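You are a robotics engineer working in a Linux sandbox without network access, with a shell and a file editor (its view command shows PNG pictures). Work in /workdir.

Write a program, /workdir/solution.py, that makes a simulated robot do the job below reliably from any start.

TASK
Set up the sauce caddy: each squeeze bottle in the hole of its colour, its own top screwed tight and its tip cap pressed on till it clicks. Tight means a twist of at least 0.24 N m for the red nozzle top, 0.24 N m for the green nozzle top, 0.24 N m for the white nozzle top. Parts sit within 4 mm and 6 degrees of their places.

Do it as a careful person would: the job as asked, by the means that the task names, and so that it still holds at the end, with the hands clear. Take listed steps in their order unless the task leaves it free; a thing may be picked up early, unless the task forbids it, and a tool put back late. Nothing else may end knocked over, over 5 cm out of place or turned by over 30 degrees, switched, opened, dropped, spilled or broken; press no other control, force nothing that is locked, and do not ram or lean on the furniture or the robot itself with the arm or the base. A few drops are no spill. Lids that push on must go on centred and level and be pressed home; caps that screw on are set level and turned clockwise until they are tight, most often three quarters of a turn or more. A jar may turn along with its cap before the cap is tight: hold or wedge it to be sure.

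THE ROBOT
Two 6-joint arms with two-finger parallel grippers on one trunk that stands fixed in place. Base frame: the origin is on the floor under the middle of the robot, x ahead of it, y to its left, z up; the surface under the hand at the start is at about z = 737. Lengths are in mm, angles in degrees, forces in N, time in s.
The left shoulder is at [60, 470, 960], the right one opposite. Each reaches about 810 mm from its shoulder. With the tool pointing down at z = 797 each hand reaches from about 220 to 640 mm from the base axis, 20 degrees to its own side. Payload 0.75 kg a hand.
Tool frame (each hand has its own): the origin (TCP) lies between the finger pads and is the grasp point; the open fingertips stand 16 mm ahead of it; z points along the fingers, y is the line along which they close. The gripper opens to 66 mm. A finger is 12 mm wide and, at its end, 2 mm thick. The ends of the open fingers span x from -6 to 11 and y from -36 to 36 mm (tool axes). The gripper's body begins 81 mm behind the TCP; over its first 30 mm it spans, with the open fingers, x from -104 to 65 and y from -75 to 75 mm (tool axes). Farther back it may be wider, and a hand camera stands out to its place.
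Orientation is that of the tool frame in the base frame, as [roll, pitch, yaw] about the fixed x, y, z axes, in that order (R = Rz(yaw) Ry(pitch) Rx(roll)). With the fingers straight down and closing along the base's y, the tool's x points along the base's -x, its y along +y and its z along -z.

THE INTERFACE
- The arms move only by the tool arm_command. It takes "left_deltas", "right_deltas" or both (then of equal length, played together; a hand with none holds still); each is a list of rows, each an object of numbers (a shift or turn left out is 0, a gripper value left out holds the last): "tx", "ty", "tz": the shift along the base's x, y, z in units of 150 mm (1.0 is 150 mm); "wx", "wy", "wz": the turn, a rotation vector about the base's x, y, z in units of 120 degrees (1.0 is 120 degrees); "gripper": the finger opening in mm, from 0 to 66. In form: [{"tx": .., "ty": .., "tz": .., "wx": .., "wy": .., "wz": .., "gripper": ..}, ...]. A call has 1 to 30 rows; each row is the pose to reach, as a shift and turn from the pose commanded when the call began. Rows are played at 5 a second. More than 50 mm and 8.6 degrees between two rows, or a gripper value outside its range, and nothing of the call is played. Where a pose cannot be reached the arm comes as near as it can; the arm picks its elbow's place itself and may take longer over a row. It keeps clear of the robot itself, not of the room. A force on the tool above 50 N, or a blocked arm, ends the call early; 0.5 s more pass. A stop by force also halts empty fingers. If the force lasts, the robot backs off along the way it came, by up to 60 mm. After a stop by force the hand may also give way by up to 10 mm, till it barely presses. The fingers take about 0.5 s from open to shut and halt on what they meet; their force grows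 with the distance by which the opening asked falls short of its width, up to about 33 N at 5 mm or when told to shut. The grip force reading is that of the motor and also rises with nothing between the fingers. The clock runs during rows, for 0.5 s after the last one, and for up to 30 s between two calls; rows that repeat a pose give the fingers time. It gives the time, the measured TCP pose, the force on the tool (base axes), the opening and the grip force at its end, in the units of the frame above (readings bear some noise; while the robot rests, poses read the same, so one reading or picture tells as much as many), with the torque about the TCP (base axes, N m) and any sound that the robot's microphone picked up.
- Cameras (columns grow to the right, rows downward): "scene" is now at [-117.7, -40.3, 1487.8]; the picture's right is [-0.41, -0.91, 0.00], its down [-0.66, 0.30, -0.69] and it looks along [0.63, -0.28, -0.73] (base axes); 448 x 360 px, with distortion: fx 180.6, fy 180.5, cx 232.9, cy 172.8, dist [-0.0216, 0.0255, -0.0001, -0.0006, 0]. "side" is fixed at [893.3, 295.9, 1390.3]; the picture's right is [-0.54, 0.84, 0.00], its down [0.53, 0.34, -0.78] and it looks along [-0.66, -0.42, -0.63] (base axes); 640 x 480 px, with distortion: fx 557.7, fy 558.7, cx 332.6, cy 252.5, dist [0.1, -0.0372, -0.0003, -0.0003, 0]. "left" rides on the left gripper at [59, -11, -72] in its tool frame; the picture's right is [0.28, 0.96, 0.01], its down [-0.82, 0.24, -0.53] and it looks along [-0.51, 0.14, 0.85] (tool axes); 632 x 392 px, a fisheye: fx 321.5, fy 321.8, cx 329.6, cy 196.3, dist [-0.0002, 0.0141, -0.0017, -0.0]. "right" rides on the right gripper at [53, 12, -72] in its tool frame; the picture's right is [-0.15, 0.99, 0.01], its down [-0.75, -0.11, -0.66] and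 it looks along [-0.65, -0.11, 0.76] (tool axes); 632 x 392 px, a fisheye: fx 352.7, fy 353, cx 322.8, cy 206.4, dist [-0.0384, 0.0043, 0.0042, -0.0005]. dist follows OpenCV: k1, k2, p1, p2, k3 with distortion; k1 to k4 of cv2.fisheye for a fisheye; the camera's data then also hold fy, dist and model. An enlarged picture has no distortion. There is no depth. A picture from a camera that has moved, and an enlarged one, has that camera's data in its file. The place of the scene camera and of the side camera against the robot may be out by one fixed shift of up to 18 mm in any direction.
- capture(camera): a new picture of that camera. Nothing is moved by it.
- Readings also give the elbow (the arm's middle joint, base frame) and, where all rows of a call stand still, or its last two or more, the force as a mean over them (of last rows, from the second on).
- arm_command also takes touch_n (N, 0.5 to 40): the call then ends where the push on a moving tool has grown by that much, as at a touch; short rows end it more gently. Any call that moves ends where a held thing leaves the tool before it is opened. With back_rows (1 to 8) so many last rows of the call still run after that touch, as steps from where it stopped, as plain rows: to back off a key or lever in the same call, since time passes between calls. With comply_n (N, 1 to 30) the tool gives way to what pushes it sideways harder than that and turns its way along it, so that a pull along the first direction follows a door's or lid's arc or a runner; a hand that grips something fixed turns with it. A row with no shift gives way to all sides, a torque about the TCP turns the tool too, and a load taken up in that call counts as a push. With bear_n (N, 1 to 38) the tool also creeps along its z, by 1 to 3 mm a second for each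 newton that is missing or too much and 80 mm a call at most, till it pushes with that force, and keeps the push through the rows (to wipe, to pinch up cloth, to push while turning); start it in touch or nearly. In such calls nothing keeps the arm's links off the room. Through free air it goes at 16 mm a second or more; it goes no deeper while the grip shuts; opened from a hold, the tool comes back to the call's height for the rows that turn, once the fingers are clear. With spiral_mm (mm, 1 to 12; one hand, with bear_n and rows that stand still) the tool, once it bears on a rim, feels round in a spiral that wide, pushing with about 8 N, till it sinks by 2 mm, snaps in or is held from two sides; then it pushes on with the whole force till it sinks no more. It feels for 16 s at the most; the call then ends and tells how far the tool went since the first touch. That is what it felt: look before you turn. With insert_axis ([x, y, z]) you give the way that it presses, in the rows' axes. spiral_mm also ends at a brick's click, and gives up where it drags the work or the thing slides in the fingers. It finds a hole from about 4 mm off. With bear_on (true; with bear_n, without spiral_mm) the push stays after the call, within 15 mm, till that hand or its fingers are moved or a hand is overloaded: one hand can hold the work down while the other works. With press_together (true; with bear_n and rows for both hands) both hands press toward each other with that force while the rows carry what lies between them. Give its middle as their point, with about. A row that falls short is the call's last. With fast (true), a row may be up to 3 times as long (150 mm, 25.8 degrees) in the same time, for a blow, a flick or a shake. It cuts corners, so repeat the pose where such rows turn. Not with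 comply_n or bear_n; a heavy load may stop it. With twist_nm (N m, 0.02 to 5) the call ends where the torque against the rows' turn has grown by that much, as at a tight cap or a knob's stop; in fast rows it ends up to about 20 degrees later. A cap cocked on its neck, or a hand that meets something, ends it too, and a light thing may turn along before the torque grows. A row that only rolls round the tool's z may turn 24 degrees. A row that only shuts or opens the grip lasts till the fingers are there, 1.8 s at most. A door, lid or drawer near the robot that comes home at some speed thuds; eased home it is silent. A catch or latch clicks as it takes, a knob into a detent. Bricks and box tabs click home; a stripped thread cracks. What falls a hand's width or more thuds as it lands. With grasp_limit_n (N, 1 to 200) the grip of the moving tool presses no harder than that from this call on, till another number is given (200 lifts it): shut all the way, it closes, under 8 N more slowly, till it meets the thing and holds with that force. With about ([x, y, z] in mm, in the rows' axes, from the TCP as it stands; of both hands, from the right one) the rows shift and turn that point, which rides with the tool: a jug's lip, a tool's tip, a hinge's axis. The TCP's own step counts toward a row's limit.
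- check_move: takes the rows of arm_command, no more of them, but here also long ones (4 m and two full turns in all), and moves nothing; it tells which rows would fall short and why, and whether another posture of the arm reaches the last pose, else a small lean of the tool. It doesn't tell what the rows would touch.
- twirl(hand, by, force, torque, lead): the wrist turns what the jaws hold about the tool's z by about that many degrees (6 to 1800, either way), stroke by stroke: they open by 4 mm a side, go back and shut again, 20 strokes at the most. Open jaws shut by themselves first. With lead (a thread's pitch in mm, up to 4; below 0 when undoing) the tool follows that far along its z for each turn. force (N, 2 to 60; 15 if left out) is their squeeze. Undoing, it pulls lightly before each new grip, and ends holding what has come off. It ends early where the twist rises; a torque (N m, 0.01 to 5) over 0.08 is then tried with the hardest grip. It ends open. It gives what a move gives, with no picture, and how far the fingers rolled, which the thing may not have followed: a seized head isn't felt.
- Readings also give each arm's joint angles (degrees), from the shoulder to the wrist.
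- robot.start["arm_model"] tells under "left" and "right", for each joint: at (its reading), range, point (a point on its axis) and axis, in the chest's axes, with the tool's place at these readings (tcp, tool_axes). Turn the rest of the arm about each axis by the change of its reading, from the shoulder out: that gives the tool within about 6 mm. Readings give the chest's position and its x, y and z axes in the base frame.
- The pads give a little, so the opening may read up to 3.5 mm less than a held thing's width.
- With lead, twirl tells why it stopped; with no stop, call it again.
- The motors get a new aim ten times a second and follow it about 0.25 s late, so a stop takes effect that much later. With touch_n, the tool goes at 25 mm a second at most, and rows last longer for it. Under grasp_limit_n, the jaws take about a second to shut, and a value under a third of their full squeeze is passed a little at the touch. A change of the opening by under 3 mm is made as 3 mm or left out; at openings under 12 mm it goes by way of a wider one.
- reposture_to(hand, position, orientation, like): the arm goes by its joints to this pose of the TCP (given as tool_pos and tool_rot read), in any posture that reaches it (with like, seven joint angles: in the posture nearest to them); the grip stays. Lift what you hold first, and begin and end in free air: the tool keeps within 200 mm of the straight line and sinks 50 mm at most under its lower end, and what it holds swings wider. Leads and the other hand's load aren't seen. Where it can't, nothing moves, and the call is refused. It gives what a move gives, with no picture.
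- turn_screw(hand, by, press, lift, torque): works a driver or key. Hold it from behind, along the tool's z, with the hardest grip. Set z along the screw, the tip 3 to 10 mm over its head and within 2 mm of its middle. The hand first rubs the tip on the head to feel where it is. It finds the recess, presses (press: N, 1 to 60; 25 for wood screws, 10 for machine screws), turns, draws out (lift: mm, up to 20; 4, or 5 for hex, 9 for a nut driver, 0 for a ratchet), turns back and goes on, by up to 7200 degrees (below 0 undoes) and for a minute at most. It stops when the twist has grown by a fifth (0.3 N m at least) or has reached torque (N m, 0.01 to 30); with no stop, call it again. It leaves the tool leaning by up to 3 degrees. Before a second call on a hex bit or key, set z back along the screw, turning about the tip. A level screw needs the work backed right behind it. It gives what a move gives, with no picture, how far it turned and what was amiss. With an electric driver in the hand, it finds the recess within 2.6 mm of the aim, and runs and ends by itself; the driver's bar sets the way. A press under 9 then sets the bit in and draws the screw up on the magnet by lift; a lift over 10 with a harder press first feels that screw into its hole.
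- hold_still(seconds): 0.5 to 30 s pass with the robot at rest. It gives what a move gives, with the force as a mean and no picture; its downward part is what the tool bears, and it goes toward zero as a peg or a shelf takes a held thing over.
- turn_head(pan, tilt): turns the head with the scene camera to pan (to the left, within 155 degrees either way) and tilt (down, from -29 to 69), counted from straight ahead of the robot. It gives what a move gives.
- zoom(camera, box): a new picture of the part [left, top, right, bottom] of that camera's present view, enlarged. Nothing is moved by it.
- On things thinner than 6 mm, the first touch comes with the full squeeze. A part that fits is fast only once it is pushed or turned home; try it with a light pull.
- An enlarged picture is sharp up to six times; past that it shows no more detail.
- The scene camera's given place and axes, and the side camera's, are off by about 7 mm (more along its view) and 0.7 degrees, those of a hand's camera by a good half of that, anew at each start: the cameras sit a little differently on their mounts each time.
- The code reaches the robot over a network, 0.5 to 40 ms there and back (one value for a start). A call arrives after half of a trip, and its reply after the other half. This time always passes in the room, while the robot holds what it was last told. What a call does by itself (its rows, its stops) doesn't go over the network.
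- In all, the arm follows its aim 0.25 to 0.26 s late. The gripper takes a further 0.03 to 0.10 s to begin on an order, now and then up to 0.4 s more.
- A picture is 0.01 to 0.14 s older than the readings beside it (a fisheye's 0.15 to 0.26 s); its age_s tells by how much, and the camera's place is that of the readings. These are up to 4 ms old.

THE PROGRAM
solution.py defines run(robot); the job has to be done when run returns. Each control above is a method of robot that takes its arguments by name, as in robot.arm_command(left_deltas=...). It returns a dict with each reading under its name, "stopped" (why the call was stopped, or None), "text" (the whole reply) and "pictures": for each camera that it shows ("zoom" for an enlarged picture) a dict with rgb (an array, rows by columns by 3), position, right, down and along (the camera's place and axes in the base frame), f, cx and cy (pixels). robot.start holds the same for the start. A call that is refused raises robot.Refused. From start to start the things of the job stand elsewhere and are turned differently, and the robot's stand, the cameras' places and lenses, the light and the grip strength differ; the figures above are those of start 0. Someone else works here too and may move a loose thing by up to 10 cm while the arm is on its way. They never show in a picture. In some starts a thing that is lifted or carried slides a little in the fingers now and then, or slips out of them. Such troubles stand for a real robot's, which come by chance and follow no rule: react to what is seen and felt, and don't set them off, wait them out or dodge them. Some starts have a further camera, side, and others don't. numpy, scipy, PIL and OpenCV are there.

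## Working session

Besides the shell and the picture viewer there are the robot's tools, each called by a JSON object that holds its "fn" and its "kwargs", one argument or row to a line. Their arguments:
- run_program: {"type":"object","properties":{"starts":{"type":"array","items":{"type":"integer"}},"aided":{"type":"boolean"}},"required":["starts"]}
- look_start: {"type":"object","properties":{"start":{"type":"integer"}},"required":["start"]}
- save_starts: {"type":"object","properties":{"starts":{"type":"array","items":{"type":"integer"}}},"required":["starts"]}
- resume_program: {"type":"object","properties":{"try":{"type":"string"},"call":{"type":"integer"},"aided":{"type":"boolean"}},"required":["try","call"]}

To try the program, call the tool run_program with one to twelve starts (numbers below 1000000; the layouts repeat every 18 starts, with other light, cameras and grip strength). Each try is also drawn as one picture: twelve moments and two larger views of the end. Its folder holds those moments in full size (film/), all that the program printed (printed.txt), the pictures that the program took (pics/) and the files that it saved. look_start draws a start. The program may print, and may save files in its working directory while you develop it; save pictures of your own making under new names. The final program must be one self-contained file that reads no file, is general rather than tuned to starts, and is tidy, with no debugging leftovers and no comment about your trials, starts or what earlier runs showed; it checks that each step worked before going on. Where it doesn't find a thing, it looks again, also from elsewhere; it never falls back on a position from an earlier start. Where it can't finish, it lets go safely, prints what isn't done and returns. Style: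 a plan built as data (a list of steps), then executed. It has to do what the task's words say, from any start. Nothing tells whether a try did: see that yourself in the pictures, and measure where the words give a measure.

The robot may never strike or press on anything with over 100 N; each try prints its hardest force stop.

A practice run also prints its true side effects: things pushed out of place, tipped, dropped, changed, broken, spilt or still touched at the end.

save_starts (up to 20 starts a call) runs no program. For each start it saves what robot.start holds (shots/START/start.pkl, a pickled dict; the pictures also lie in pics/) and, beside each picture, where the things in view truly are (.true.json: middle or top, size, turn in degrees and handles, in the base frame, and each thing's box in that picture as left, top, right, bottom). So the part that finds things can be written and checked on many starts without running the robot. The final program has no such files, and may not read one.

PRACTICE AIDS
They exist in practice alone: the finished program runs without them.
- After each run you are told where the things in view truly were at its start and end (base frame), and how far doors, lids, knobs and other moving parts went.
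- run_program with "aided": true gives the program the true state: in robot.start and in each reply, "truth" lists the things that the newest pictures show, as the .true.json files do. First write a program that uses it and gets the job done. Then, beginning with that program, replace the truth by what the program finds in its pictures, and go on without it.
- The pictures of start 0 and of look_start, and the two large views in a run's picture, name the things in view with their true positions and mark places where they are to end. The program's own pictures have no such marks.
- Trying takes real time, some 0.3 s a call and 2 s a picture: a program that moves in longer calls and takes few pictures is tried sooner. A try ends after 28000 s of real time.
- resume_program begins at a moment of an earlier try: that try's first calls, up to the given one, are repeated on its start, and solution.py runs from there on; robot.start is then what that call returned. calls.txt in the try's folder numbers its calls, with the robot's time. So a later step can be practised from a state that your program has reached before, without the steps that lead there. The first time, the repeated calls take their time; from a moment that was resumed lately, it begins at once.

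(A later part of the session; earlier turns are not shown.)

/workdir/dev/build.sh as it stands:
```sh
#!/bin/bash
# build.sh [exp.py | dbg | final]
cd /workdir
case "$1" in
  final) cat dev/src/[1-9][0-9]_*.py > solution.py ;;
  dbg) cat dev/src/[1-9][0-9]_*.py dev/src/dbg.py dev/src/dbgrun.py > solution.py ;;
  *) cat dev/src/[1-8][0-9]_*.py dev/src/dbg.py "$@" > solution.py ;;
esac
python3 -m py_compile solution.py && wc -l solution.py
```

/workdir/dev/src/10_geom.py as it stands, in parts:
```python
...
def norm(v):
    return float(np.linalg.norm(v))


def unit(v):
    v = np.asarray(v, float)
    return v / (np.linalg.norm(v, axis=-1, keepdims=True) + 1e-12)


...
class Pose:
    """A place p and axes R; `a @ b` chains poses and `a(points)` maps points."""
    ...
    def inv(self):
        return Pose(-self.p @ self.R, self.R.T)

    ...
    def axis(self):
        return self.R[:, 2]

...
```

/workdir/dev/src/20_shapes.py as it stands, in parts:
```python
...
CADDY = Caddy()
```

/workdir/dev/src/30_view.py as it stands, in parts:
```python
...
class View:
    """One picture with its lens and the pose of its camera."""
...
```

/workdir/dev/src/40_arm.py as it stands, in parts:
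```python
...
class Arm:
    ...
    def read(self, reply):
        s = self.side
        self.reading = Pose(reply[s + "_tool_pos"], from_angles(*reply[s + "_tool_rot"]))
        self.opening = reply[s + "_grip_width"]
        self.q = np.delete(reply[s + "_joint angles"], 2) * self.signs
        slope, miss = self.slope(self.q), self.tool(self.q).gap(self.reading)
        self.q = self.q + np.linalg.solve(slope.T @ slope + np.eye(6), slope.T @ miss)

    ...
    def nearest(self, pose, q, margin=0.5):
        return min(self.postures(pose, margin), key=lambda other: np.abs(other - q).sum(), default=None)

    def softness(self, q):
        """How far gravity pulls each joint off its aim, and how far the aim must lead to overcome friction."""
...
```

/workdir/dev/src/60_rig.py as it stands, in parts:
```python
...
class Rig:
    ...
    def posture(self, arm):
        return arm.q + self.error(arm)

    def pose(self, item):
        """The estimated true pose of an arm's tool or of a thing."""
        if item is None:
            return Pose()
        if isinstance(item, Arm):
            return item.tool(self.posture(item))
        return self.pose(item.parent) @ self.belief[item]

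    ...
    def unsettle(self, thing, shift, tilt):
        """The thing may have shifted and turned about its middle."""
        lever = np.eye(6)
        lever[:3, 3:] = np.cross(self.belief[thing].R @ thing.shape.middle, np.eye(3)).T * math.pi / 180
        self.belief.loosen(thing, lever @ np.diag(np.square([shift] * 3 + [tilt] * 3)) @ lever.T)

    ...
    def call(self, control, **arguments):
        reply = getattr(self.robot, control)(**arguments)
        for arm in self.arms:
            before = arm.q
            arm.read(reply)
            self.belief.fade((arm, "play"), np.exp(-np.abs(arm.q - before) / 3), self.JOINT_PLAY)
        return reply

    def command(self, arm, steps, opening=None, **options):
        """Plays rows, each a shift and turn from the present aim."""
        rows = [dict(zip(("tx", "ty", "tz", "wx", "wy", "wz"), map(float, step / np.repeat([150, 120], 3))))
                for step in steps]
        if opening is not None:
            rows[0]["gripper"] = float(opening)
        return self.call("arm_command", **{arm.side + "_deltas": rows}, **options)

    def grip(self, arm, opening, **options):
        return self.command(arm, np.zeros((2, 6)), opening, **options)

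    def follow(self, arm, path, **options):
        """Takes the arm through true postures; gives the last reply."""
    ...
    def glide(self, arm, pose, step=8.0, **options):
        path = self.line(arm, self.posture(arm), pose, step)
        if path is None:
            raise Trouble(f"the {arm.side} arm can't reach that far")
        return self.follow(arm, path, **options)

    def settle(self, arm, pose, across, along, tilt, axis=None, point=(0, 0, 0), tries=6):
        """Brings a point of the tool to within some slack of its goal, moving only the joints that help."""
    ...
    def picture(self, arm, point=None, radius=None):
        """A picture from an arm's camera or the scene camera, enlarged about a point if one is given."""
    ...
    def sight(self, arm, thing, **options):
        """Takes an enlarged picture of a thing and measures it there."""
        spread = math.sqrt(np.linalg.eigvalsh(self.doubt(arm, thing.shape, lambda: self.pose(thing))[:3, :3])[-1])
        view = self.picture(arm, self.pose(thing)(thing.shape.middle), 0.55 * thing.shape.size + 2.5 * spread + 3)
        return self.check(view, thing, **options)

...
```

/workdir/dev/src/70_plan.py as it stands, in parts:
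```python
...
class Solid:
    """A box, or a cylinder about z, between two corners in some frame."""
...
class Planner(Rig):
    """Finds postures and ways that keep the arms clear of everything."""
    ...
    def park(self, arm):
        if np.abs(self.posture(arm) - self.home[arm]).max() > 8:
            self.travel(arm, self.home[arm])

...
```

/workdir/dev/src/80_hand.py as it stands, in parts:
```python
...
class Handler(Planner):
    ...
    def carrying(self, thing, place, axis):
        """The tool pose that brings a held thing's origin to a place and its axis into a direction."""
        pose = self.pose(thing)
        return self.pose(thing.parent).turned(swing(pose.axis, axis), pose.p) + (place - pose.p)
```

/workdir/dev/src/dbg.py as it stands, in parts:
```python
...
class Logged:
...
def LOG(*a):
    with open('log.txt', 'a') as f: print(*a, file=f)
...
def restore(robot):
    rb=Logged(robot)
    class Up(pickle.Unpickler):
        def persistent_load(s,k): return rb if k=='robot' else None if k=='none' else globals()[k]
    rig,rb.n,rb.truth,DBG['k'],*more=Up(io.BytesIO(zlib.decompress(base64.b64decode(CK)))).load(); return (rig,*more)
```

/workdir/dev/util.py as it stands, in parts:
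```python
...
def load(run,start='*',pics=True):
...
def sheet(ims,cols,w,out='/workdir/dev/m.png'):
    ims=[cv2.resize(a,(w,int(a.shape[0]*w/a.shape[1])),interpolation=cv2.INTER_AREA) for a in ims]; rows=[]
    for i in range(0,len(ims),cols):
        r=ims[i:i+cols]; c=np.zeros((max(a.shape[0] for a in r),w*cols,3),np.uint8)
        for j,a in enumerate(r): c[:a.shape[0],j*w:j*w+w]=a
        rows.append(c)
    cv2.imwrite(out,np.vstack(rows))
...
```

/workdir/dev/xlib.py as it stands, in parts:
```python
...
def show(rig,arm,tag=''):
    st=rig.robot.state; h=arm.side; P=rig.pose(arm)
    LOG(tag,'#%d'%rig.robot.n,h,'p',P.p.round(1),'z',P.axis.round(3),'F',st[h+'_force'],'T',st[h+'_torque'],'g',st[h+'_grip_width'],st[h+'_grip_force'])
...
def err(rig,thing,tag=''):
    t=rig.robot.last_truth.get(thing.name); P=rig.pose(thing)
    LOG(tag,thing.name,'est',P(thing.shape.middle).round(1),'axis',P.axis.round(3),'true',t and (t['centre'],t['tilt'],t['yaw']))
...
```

{"fn": "resume_program", "kwargs": {
  "try": "019_start0",
  "call": 233,
  "aided": true
}}

```text
start 0: the program ran to its end; ended at 381 s after 43 calls; force stops 0; side effects: sauce red is still touched; picture: runs/020_start0/film.png
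truly, at the start (base frame, mm): wooden sauce caddy middle [468.0, -115.0, 780.0], turned -99.0 degrees; red squeeze bottle middle [530.0, 109.0, 813.0], turned -104.0 degrees; green squeeze bottle middle [370.0, 162.0, 813.0], turned -96.0 degrees; white squeeze bottle middle [612.0, 82.0, 813.0], turned 138.0 degrees; red nozzle top middle [350.0, -72.0, 770.0], turned -143.0 degrees; red tip cap middle [408.0, -294.0, 754.0], turned 54.0 degrees; green nozzle top middle [391.0, -493.0, 770.0], turned -129.0 degrees; green tip cap middle [321.0, -468.0, 754.0], turned 103.0 degrees; white nozzle top middle [266.0, -218.0, 770.0], turned 95.0 degrees; white tip cap middle [297.0, -342.0, 754.0], turned 141.0 degrees; yellow drying board middle [415.0, -99.0, 742.0], turned -104.0 degrees; sauce caddy leaflet middle [680.0, -240.0, 869.0], turned -104.0 degrees
truly, at the end (base frame, mm): wooden sauce caddy middle [468.0, -115.0, 780.0], turned -99.0 degrees; red squeeze bottle middle [495.0, -33.0, 884.0], turned -146.0 degrees; green squeeze bottle middle [370.0, 162.0, 813.0], turned -96.0 degrees; white squeeze bottle middle [612.0, 82.0, 813.0], turned 138.0 degrees; red nozzle top middle [496.0, -35.0, 961.0], turned 72.0 degrees; red tip cap middle [496.0, -35.0, 983.0], turned -171.0 degrees; green nozzle top middle [391.0, -493.0, 770.0], turned -129.0 degrees; green tip cap middle [322.0, -468.0, 753.0], turned 16.0 degrees; white nozzle top middle [266.0, -218.0, 770.0], turned 95.0 degrees; white tip cap middle [298.0, -341.0, 753.0], turned 52.0 degrees; yellow drying board middle [415.0, -99.0, 742.0], turned -104.0 degrees; sauce caddy leaflet middle [680.0, -240.0, 869.0], turned -104.0 degrees
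```

```bash
cd /workdir && cat runs/020_start0/log.txt | cut -c1-170
```

```text
still
    [-0.01  0.01  0.01 -0.    0.   -0.01]
    [-0.01  0.01  0.01 -0.    0.   -0.01]
    [-0.01  0.01  0.01 -0.    0.   -0.01]
    [-0.01  0.01  0.01 -0.    0.   -0.01]
    [-0.01  0.01  0.01 -0.    0.   -0.01]
up
    [ 0.    0.02 -0.11 -0.08  0.08  0.09]
    [ 0.    0.02 -0.11 -0.08  0.08  0.09]
    [ 0.    0.03 -0.12 -0.08  0.1   0.06]
    [ 0.    0.03 -0.12 -0.08  0.1   0.06]
    [ 0.    0.03 -0.12 -0.08  0.1   0.06]
step [0, 0, 0, 0, 0, 1] [ 0.01 -0.05 -0.47 -0.47  0.33  1.11]
    [0. 0. 0. 0. 0. 0.]
    [0. 0. 0. 0. 0. 0.]
    [0. 0. 0. 0. 0. 0.]
step [0, 0, 0, 0, 0, -1] [-0.02 -0.04  0.04  0.35  0.03 -0.96]
    [ 0.01  0.01 -0.01  0.   -0.01  0.  ]
    [ 0.01  0.01 -0.01  0.   -0.01  0.  ]
    [ 0.01  0.01 -0.01  0.   -0.01  0.  ]
step [0, 0, 0, 1, 0, 0] [ 0.01  0.03 -0.03  0.86 -0.14  0.06]
    [ 0.02 -0.16  0.04  0.01 -0.05  0.03]
    [ 0.02 -0.16  0.04  0.01 -0.05  0.03]
    [ 0.02 -0.16  0.04  0.01 -0.05  0.03]
step [0, 0, 0, 0, 0.6, 0] [ 0.01 -0.05  0.18  0.2   0.55 -0.12]
    [0. 0. 0. 0. 0. 0.]
    [0. 0. 0. 0. 0. 0.]
    [0. 0. 0. 0. 0. 0.]
step [0, 0.3, 0, 0, 0, 0] [-0.    0.44  0.18  0.23  0.01 -0.31]
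    [0. 0. 0. 0. 0. 0.]
    [0. 0. 0. 0. 0. 0.]
    [0. 0. 0. 0. 0. 0.]
step [0, -0.3, 0, 0, 0, 0] [ 0.01 -0.36 -0.01 -0.21 -0.01  0.12]
    [0. 0. 0. 0. 0. 0.]
    [0. 0. 0. 0. 0. 0.]
    [0. 0. 0. 0. 0. 0.]
step [0, 0, 0, 0, 0, 0] [0. 0. 0. 0. 0. 0.]
    [0. 0. 0. 0. 0. 0.]
    [0. 0. 0. 0. 0. 0.]
    [0. 0. 0. 0. 0. 0.]
step [0, 0, 0, 0, 0, 0] [0. 0. 0. 0. 0. 0.]
    [0. 0. 0. 0. 0. 0.]
    [0. 0. 0. 0. 0. 0.]
    [0. 0. 0. 0. 0. 0.]
```

```bash
cd /workdir && cat > dev/e15.py <<'E'
def run(robot):
    rig,T,arm=restore(robot); bot=T['red','bottle']; cad=T['caddy']
    hole=lambda:rig.pose(cad)@Pose(CADDY.HOLES[0]); rel=lambda:(hole().inv@rig.pose(bot))
    for off in([3,0],[0,3],[-3,0],[0,-3]):
        G=lambda h:rig.carrying(bot,hole()([*off,h]),hole().axis)
        rig.settle(arm,G(3),1,2,1.5,Z,rig.belief[bot].p,2); a=rel().p; t0=rig.robot.state['time_s']
        r=rig.command(arm,np.zeros((2,6)),bear_n=8,spiral_mm=7,insert_axis=[0,0,-1]); arm.lead=arm.softness(arm.q)[0]; LOG('off',off,a,'->',rel().p,rel().axis.round(3),r['time_s']-t0); show(rig,arm); err(rig,bot); err(rig,cad)
        rig.glide(arm,G(12),step=5); rig.unsettle(bot,.3,1); rig.sight(arm,bot)
E
dev/build.sh dev/xlib.py runs/019_start0/ck_233.txt dev/e15.py
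```

```text
1241 solution.py
```

{"fn": "resume_program", "kwargs": {
  "try": "019_start0",
  "call": 233,
  "aided": true
}}

```text
start 0: the program ran to its end; ended at 422 s after 18 calls; force stops 0; side effects: sauce red is still touched; picture: runs/021_start0/film.png
truly, at the start (base frame, mm): wooden sauce caddy middle [468.0, -115.0, 780.0], turned -99.0 degrees; red squeeze bottle middle [530.0, 109.0, 813.0], turned -104.0 degrees; green squeeze bottle middle [370.0, 162.0, 813.0], turned -96.0 degrees; white squeeze bottle middle [612.0, 82.0, 813.0], turned 138.0 degrees; red nozzle top middle [350.0, -72.0, 770.0], turned -143.0 degrees; red tip cap middle [408.0, -294.0, 754.0], turned 54.0 degrees; green nozzle top middle [391.0, -493.0, 770.0], turned -129.0 degrees; green tip cap middle [321.0, -468.0, 754.0], turned 103.0 degrees; white nozzle top middle [266.0, -218.0, 770.0], turned 95.0 degrees; white tip cap middle [297.0, -342.0, 754.0], turned 141.0 degrees; yellow drying board middle [415.0, -99.0, 742.0], turned -104.0 degrees; sauce caddy leaflet middle [680.0, -240.0, 869.0], turned -104.0 degrees
truly, at the end (base frame, mm): wooden sauce caddy middle [425.0, -107.0, 780.0], turned -94.0 degrees; red squeeze bottle middle [481.0, -36.0, 905.0], turned -119.0 degrees; green squeeze bottle middle [370.0, 162.0, 813.0], turned -96.0 degrees; white squeeze bottle middle [612.0, 82.0, 813.0], turned 138.0 degrees; red nozzle top middle [552.0, -52.0, 930.0], turned 76.0 degrees; red tip cap middle [572.0, -57.0, 937.0], turned -139.0 degrees; green nozzle top middle [391.0, -493.0, 770.0], turned -129.0 degrees; green tip cap middle [322.0, -468.0, 753.0], turned 16.0 degrees; white nozzle top middle [266.0,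 -218.0, 770.0], turned 95.0 degrees; white tip cap middle [298.0, -341.0, 753.0], turned 52.0 degrees; yellow drying board middle [415.0, -99.0, 742.0], turned -104.0 degrees; sauce caddy leaflet middle [680.0, -240.0, 869.0], turned -104.0 degrees
```

```bash
cd /workdir && cat runs/021_start0/log.txt | cut -c1-250
```

```text
    settle left (1, 2, 1.5) [-0.7 -3.5  0.6] -> [ 0.2 -0.4  1.2  0.3 -0.2  0.3] in 1 miss 0.8
  #235 arm_command None ['the left tool went since the first touch: [9.0, 2.8, -3.2]']
off [3, 0] [ 2.63 -0.22  1.76] -> [  1.36  12.76 -47.29] [-0.02 -0.02  1.  ] 20.30000000000001
 #235 left p [508.6 -37.1 850.6] z [ 0.63 -0.21 -0.75] F [-12.5, 13.6, 9.7] T [-0.02, -0.16, -0.09] g 51.6 18.0
 red squeeze bottle est [505.3 -37.4 816.4] axis [-0.01  0.02  1.  ] true ([502.0, -38.0, 821.0], 1, -149.0)
 wooden sauce caddy est [ 471.1 -115.1  797.6] axis [ 0.01 -0.    1.  ] true ([471.0, -116.0, 780.0], 0, -103.0)
    v054 #237 left red squeeze bottle ok 0.60 n95 s1.6 moved [-0.1  0.4  0.2  0.6  1.   0.4] d105 0.1s
    settle left (1, 2, 1.5) [ 3.8 -3.7  2.2] -> [-1.1  2.  -2.4  0.1 -0.4  0.8] in 2 miss 2.6
  #240 arm_command None ['the left tool went since the first touch: [-1.2, -0.3, -7.1]']
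off [0, 3] [1.78 4.38 5.45] -> [  8.3   11.49 -10.42] [-0.05 -0.05  1.  ] 19.099999999999966
 #240 left p [503.2 -40.9 887.2] z [ 0.66 -0.24 -0.71] F [-8.5, 15.1, 7.6] T [-0.07, -0.17, -0.13] g 51.3 18.0
 red squeeze bottle est [501.4 -42.3 853.2] axis [-0.04  0.05  1.  ] true ([497.0, -42.0, 864.0], 4, -150.0)
 wooden sauce caddy est [ 471.1 -115.1  797.6] axis [ 0.01 -0.    1.  ] true ([466.0, -110.0, 780.0], 0, -101.0)
    v055 #242 left red squeeze bottle ok 0.62 n95 s1.9 moved [-0.6  0.   0.6 -0.9 -0.3  2.3] d104 0.1s
    settle left (1, 2, 1.5) [ 0.4  5.1 -4.2] -> [ 1.4  0.   1.2  0.1 -0.6 -0.1] in 2 miss 1.6
off [-3, 0] [-2.74 -1.36  1.79] -> [  0.03   3.43 -48.88] [-0.03 -0.02  1.  ] 12.600000000000023
 #245 left p [499.3 -33.7 848.6] z [ 0.64 -0.2  -0.74] F [1.4, -1.9, 3.7] T [0.19, 0.12, 0.2] g 51.3 17.4
 red squeeze bottle est [496.2 -34.  814.9] axis [-0.01  0.03  1.  ] true ([493.0, -34.0, 826.0], 2, -149.0)
 wooden sauce caddy est [ 471.1 -115.1  797.6] axis [ 0.01 -0.    1.  ] true ([467.0, -114.0, 780.0], 0, -101.0)
    v056 #247 left red squeeze bottle ok 0.58 n96 s0.6 moved [-0.2 -0.  -0.1 -0.2 -0.3  2.4] d105 0.1s
    settle left (1, 2, 1.5) [ -6.7   0.3 -16.9] -> [ 0.4 -0.2  1.1 -0.  -0.6  0.2] in 1 miss 0.8
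  #249 arm_command None ['the left tool went since the first touch: [-6.8, -0.1, -53.6]']
off [0, -3] [-0.11 -3.37  1.93] -> [  3.32 -14.66 -64.62] [-0.    0.08  1.  ] 12.100000000000023
 #249 left p [490.6 -38.7 832.3] z [ 0.57 -0.14 -0.81] F [-4.1, 8.1, 6.2] T [-0.04, -0.02, 0.0] g 51.3 17.6
 red squeeze bottle est [483.9 -37.5 799. ] axis [ 0.09 -0.02  1.  ] true ([476.0, -37.0, 828.0], 75, -116.0)
 wooden sauce caddy est [ 471.1 -115.1  797.6] axis [ 0.01 -0.    1.  ] true ([426.0, -107.0, 780.0], 0, -95.0)
    v057 #251 left red squeeze bottle FAIL 0.32 n94 s-1.0 moved [ 0.5 -0.6 -0.1 -1.6  3.7 -3. ] d105 0.1s
```

```bash
cd /workdir && cat > dev/e16.py <<'E'
def run(robot):
    rig,T,arm=restore(robot); bot=T['red','bottle']; cad=T['caddy']
    hole=lambda:rig.pose(cad)@Pose(CADDY.HOLES[0]); rel=lambda:(hole().inv@rig.pose(bot))
    rig.grip(arm,0,grasp_limit_n=200); rig.glide(arm,rig.pose(arm)+6*Z)
    for off in([0,0],[2.5,0],[0,2.5],[-2.5,0],[0,-2.5],[2,2],[-2,-2]):
        u=-unit(rig.pose(arm).axis*[1,1,0]); o=hole()([*off,0])
        G=lambda d,h,t:rig.carrying(bot,o+d*u+h*Z,unit(Z+math.tan(math.radians(t))*u))
        rig.glide(arm,G(-4,8,6),step=5); rig.settle(arm,G(-4,6,6),1.2,2,1.5,Z,rig.belief[bot].p,2); a=rel().p
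        q=rig.posture(arm); path=[]
        for w in[(-4,2,6),(-4,-2,6),(-4,-3,6),(-2,-3.5,6),(0,-4,6),(1.5,-5,6),(3,-6,5.5),(2.5,-8,4),(1.5,-11,2),(0,-14,0)]:
            q=arm.nearest(G(*w),q); path.append(q)
        rig.follow(arm,path); LOG('off',off,a,'->',rel().p,rel().axis.round(3)); show(rig,arm); err(rig,bot); err(rig,cad)
        rig.glide(arm,rig.pose(arm)+(12-rel().p[2])*Z,step=5); rig.unsettle(bot,.3,1); rig.sight(arm,bot)
E
dev/build.sh dev/xlib.py runs/019_start0/ck_233.txt dev/e16.py
```

```text
1246 solution.py
```

{"fn": "resume_program", "kwargs": {
  "try": "019_start0",
  "call": 233,
  "aided": true
}}

```text
start 0: the program ran to its end; ended at 401 s after 40 calls; force stops 0; side effects: sauce red is still touched; picture: runs/022_start0/film.png
truly, at the start (base frame, mm): wooden sauce caddy middle [468.0, -115.0, 780.0], turned -99.0 degrees; red squeeze bottle middle [530.0, 109.0, 813.0], turned -104.0 degrees; green squeeze bottle middle [370.0, 162.0, 813.0], turned -96.0 degrees; white squeeze bottle middle [612.0, 82.0, 813.0], turned 138.0 degrees; red nozzle top middle [350.0, -72.0, 770.0], turned -143.0 degrees; red tip cap middle [408.0, -294.0, 754.0], turned 54.0 degrees; green nozzle top middle [391.0, -493.0, 770.0], turned -129.0 degrees; green tip cap middle [321.0, -468.0, 754.0], turned 103.0 degrees; white nozzle top middle [266.0, -218.0, 770.0], turned 95.0 degrees; white tip cap middle [297.0, -342.0, 754.0], turned 141.0 degrees; yellow drying board middle [415.0, -99.0, 742.0], turned -104.0 degrees; sauce caddy leaflet middle [680.0, -240.0, 869.0], turned -104.0 degrees
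truly, at the end (base frame, mm): wooden sauce caddy middle [465.0, -113.0, 780.0], turned -99.0 degrees; red squeeze bottle middle [490.0, -36.0, 879.0], turned -150.0 degrees; green squeeze bottle middle [370.0, 162.0, 813.0], turned -96.0 degrees; white squeeze bottle middle [612.0, 82.0, 813.0], turned 138.0 degrees; red nozzle top middle [492.0, -35.0, 956.0], turned 68.0 degrees; red tip cap middle [492.0, -35.0, 978.0], turned -175.0 degrees; green nozzle top middle [391.0, -493.0, 770.0], turned -129.0 degrees; green tip cap middle [322.0, -468.0, 753.0], turned 16.0 degrees; white nozzle top middle [266.0, -218.0, 770.0], turned 95.0 degrees; white tip cap middle [298.0, -341.0, 753.0], turned 52.0 degrees; yellow drying board middle [415.0, -99.0, 742.0], turned -104.0 degrees; sauce caddy leaflet middle [680.0, -240.0, 869.0], turned -104.0 degrees
```

```bash
cd /workdir && cat runs/022_start0/log.txt | cut -c1-250
```

```text
    settle left (1.2, 2, 1.5) [-2.1  1.5 -5.3] -> [ 0.2 -1.  -0.5  0.1 -0.1  0.2] in 1 miss 0.9
off [0, 0] [-0.5   3.54  6.56] -> [  1.16  -0.87 -14.87] [-0.01 -0.01  1.  ]
 #238 left p [496.  -36.7 883.1] z [ 0.63 -0.18 -0.76] F [-11.6, 16.2, -1.1] T [-0.19, -0.09, -0.16] g 51.3 32.1
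 red squeeze bottle est [492.5 -36.5 849. ] axis [-0.  0.  1.] true ([490.0, -37.0, 850.0], 1, -146.0)
 wooden sauce caddy est [ 471.1 -115.1  797.6] axis [ 0.01 -0.    1.  ] true ([465.0, -115.0, 780.0], 0, -99.0)
    v054 #240 left red squeeze bottle ok 0.68 n94 s1.0 moved [-0.1 -0.  -0.4  0.1  0.1 -0. ] d106 0.1s
    settle left (1.2, 2, 1.5) [-2.   1.5 -5.4] -> [ 1.5  1.9 -0.8  0.4 -0.   0.6] in 2 miss 2.1
off [2.5, 0] [5.11 2.77 6.86] -> [ 6.85  2.71 -0.87] [-0.02 -0.02  1.  ]
 #244 left p [497.4 -41.2 897.3] z [ 0.63 -0.21 -0.74] F [-11.2, 16.0, 4.0] T [-0.18, -0.1, -0.1] g 51.3 32.5
 red squeeze bottle est [494.3 -41.5 862.9] axis [-0.01  0.02  1.  ] true ([491.0, -41.0, 865.0], 2, -147.0)
 wooden sauce caddy est [ 471.1 -115.1  797.6] axis [ 0.01 -0.    1.  ] true ([465.0, -114.0, 780.0], 0, -99.0)
    v055 #246 left red squeeze bottle ok 0.69 n94 s1.3 moved [-0.4  0.2  0.1  0.4  1.2 -0. ] d105 0.1s
    settle left (1.2, 2, 1.5) [-2.3 -1.2 -1.9] -> [ 2.   0.7 -0.4  0.1 -0.7  0.3] in 2 miss 1.8
off [0, 2.5] [1.63 4.57 6.42] -> [ -0.76  -2.17 -19.31] [0.01 0.   1.  ]
 #250 left p [495.3 -36.1 878.9] z [ 0.63 -0.19 -0.75] F [-11.4, 16.0, -0.1] T [-0.19, -0.13, -0.12] g 51.3 33.0
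 red squeeze bottle est [491.9 -35.3 844.5] axis [ 0.01 -0.01  1.  ] true ([489.0, -36.0, 846.0], 2, -148.0)
 wooden sauce caddy est [ 471.1 -115.1  797.6] axis [ 0.01 -0.    1.  ] true ([464.0, -114.0, 780.0], 0, -99.0)
    v056 #252 left red squeeze bottle ok 0.67 n94 s0.4 moved [-0.1  0.  -0.1 -0.   0.4 -2. ] d105 0.1s
    settle left (1.2, 2, 1.5) [-2.9  0.2 -2.8] -> [-0.6  0.  -1.  -0.2 -0.3  0.6] in 1 miss 0.8
off [-2.5, 0] [-2.01  4.5   7.08] -> [ -2.63  -3.16 -19.28] [0.01 0.   1.  ]
 #255 left p [494.5 -33.7 879. ] z [ 0.63 -0.21 -0.75] F [-10.6, 15.3, 0.7] T [-0.21, -0.12, -0.13] g 51.3 31.7
 red squeeze bottle est [491.2 -33.  844.6] axis [ 0.01 -0.01  1.  ] true ([489.0, -34.0, 846.0], 1, -149.0)
 wooden sauce caddy est [ 471.1 -115.1  797.6] axis [ 0.01 -0.    1.  ] true ([464.0, -113.0, 780.0], 0, -99.0)
    v057 #257 left red squeeze bottle ok 0.67 n94 s0.5 moved [ 0.2 -0.1 -0.  -0.2 -0.3 -0. ] d105 0.1s
    settle left (1.2, 2, 1.5) [-1.2 -0.4 -2.8] -> [-0.4  0.  -1.4  0.   0.   0.2] in 1 miss 0.8
off [0, -2.5] [0.63 1.76 7.43] -> [  1.48  -3.74 -17.38] [-0.   -0.01  1.  ]
 #260 left p [492.8 -37.1 880.9] z [ 0.63 -0.21 -0.75] F [-10.7, 16.5, -0.1] T [-0.15, -0.14, -0.19] g 51.3 32.0
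 red squeeze bottle est [489.6 -36.6 846.5] axis [ 0. -0.  1.] true ([487.0, -37.0, 848.0], 1, -149.0)
 wooden sauce caddy est [ 471.1 -115.1  797.6] axis [ 0.01 -0.    1.  ] true ([463.0, -115.0, 780.0], 0, -99.0)
    v058 #262 left red squeeze bottle ok 0.61 n95 s1.0 moved [ 0.3 -0.   0.1  0.1 -1.  -3.5] d106 0.1s
    settle left (1.2, 2, 1.5) [-0.3  0.3 -2.8] -> [-0.2  0.  -0.5 -0.1 -0.1 -0. ] in 1 miss 0.3
off [2, 2] [2.65 6.09 6.55] -> [  1.55   1.22 -13.31] [-0.   -0.01  1.  ]
 #265 left p [498.  -37.8 884.8] z [ 0.62 -0.22 -0.76] F [-12.1, 17.0, -0.2] T [-0.13, -0.13, -0.16] g 51.3 32.2
 red squeeze bottle est [494.5 -37.3 850.5] axis [ 0. -0.  1.] true ([492.0, -38.0, 852.0], 1, -150.0)
 wooden sauce caddy est [ 471.1 -115.1  797.6] axis [ 0.01 -0.    1.  ] true ([466.0, -115.0, 780.0], 0, -100.0)
    v059 #267 left red squeeze bottle ok 0.64 n95 s0.2 moved [ 0.  -0.   0.  -0.1 -0.1  0. ] d105 0.1s
    settle left (1.2, 2, 1.5) [-2.   0.9 -8.8] -> [-1.   1.8 -7.4  0.8  0.1 -0.3] in 2 miss 4.1
off [-2, -2] [ 0.28  3.09 13.44] -> [  0.    -1.21 -16.32] [-0.   -0.01  1.  ]
 #271 left p [495.3 -35.8 881.8] z [ 0.62 -0.22 -0.75] F [-10.0, 14.8, 1.0] T [-0.1, -0.14, -0.09] g 51.3 31.5
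 red squeeze bottle est [492.  -35.4 847.5] axis [-0.01 -0.    1.  ] true ([489.0, -36.0, 849.0], 1, -150.0)
 wooden sauce caddy est [ 471.1 -115.1  797.6] axis [ 0.01 -0.    1.  ] true ([465.0, -113.0, 780.0], 0, -99.0)
    v060 #273 left red squeeze bottle ok 0.66 n94 s0.4 moved [-0.1 -0.   0.   0.   0.3 -0. ] d105 0.1s
```

```bash
cd /workdir && cat dev/e4.py | head -20; python3 - <<'E'
exec(open('dev/util.py').read())
L=load(5,1)
for i,(n,kw,r) in enumerate(L[:16]): print(i,n,{k:v for k,v in kw.items() if 'deltas' not in k},{k:(p['rgb'].shape,round(p['f'])) for k,p in r['pictures'].items()},r.get('head pan, tilt'))
ims=[r['pictures']['zoom']['rgb'][...,::-1] for n,kw,r in L if n=='zoom' and kw['camera']=='scene'][:6]
sheet(ims,3,480)
E
```

```text
def run(robot):
    rig,T=setup(robot); rng=np.random.default_rng(1); rec=[]
    for arm in rig.arms: jmove(rig,arm,Pose([300,430*arm.sign,1130],pointing(-10*arm.sign,0)))
    for arm in rig.arms:
        for p,az,tilt in[([330,300,960],0,0),([400,60,980],-45,0),([420,100,1000],-45,70)]:
            P=Pose(np.multiply(p,[1,arm.sign,1]),pointing(az*arm.sign,tilt)); jmove(rig,arm,P); LOG(arm.side,p,'arrive',rig.pose(arm).gap(P))
            if az==0: rig.grip(arm,30); rig.sight_fingers(arm); rig.grip(arm,66)
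            for k in range(9):
                Q=P+rng.normal(size=3)*[1,1,1]*(1 if k%3==0 else 3 if k%3==1 else 10); es=[]
                for i in range(5):
                    q0=arm.q; l0=arm.lead; b0=arm.band; want=arm.nearest(Q,rig.posture(arm))-rig.error(arm); rig.glide(arm,Q); g=rig.pose(arm).gap(Q); es.append('%.1f/%.1f'%(norm(g[:3]),norm(g[3:])))
                    rec.append((arm.side,q0,l0,b0,want,arm.q))
                    if norm(g[:3])<.4 and norm(g[3:])<.4: break
                LOG('  ',*es,'band',arm.band)
            if az and not tilt: rig.sight(arm,T['caddy']); cal(rig,arm)
        jmove(rig,arm,Pose([300,430*arm.sign,1130],pointing(-10*arm.sign,0)))
    pickle.dump(rec,open('rec.pkl','wb'))
0 start {} {'scene': ((360, 448, 3), 215), 'right': ((392, 632, 3), 355), 'left': ((392, 632, 3), 340), 'side': ((480, 640, 3), 605)} [2.9, 50.5]
1 arm_command {} {} [2.9, 50.5]
2 arm_command {} {} [2.9, 50.5]
3 turn_head {'pan': 0, 'tilt': 52} {} [0.0, 52.0]
4 capture {'camera': 'scene'} {'scene': ((360, 448, 3), 215)} None
5 zoom {'camera': 'scene', 'box': [84, 158, 191, 243]} {'zoom': ((358, 448, 3), 892)} None
6 zoom {'camera': 'scene', 'box': [167, 158, 274, 243]} {'zoom': ((358, 448, 3), 896)} None
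7 zoom {'camera': 'scene', 'box': [250, 157, 357, 243]} {'zoom': ((358, 448, 3), 892)} None
8 zoom {'camera': 'scene', 'box': [93, 111, 200, 197]} {'zoom': ((358, 448, 3), 891)} None
9 zoom {'camera': 'scene', 'box': [167, 111, 274, 197]} {'zoom': ((358, 448, 3), 893)} None
10 zoom {'camera': 'scene', 'box': [241, 111, 348, 197]} {'zoom': ((358, 448, 3), 892)} None
11 arm_command {} {} [0.0, 52.0]
12 arm_command {} {} [0.0, 52.0]
13 capture {'camera': 'left'} {'left': ((392, 632, 3), 340)} None
14 zoom {'camera': 'left', 'box': [199, 107, 499, 307]} {'zoom': ((632, 632, 3), 637)} None
15 arm_command {} {} [0.0, 52.0]
```

View /workdir/dev/m.png

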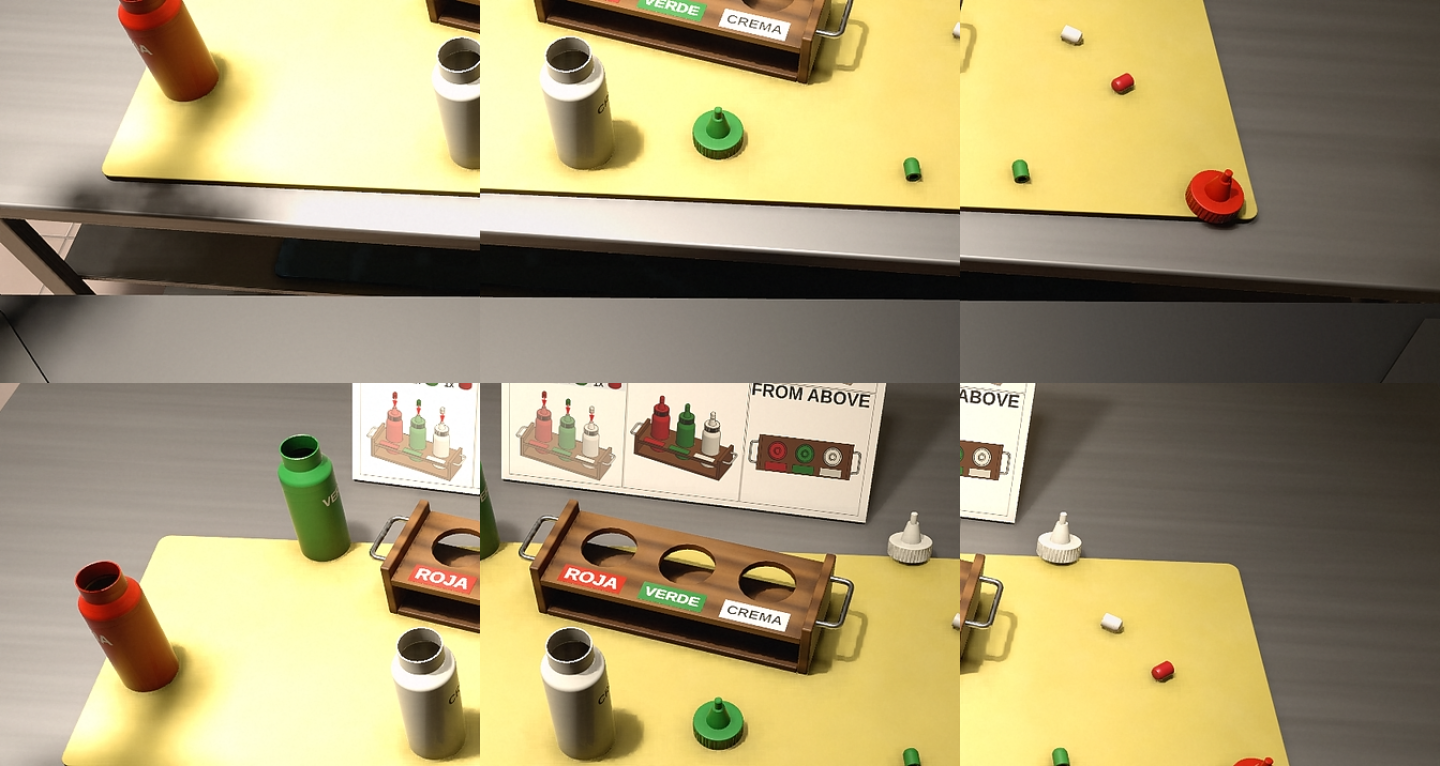

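```bash
cd /workdir && python3 - <<'E'
import pickle
for s in range(18):
    st=pickle.load(open(f'shots/{s}/start.pkl','rb')); print(s,[round(v) for v in st['left_tool_pos']+st['right_tool_pos']],[round(v) for v in st['pictures']['scene']['position']],round(st['pictures']['scene']['f']),st['left_grip_width'],end=' | ')
E
cat > dev/e17.py <<'E'
def run(robot):
    rig=Planner(Logged(robot)); rig.fixtures.append(Solid(Pose(),(150,-900,0),(900,900,900)))
    for arm in rig.arms: rig.park(arm)
    rig.call('turn_head',pan=0,tilt=52); rig.head=View(rig.robot.capture(camera='scene')['pictures']['scene'])
    for p in product((310,560),(-390,0,390),(770,)): rig.picture(None,np.array(p),.25*norm(p-rig.head.eye))
E
dev/build.sh dev/e17.py
```

```text
0 [352, 44, 975, 437, -343, 1061] [-118, -40, 1488] 181 66.0 | 1 [281, 74, 1057, 266, -116, 1065] [-114, 5, 1481] 215 66.0 | 2 [325, 140, 989, 315, -161, 1052] [-106, 19, 1496] 232 65.9 | 3 [332, 124, 1046, 322, -147, 1041] [-112, -4, 1484] 196 66.0 | 4 [365, 272, 1000, 340, -98, 975] [-126, 24, 1472] 221 66.0 | 5 [335, 113, 1030, 332, -124, 1038] [-119, 6, 1475] 262 65.9 | 6 [341, 93, 1010, 315, -162, 1086] [-115, 20, 1482] 214 65.9 | 7 [339, 103, 1026, 371, -194, 1034] [-125, 16, 1470] 247 65.9 | 8 [350, 230, 1037, 277, -85, 1070] [-123, 28, 1476] 211 66.0 | 9 [326, 139, 1002, 322, -148, 1066] [-116, 14, 1480] 209 65.9 | 10 [350, 53, 976, 406, -306, 1004] [-110, 5, 1487] 262 66.0 | 11 [336, 111, 1012, 358, -217, 1031] [-121, -3, 1473] 198 65.9 | 12 [323, 146, 1033, 276, -88, 1054] [-121, 19, 1475] 228 66.0 | 13 [287, 45, 1064, 422, -329, 1005] [-105, 13, 1496] 229 66.0 | 14 [369, 198, 1017, 373, -188, 1024] [-117, 22, 1480] 213 66.1 | 15 [353, 19, 978, 362, -352, 1002] [-125, 0, 1469] 225 66.1 | 16 [365, 205, 1027, 336, -110, 977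] [-110, 29, 1493] 223 66.0 | 17 [354, 16, 974, 393, -368, 1022] [-119, -4, 1476] 244 66.0 | 1176 solution.py
```

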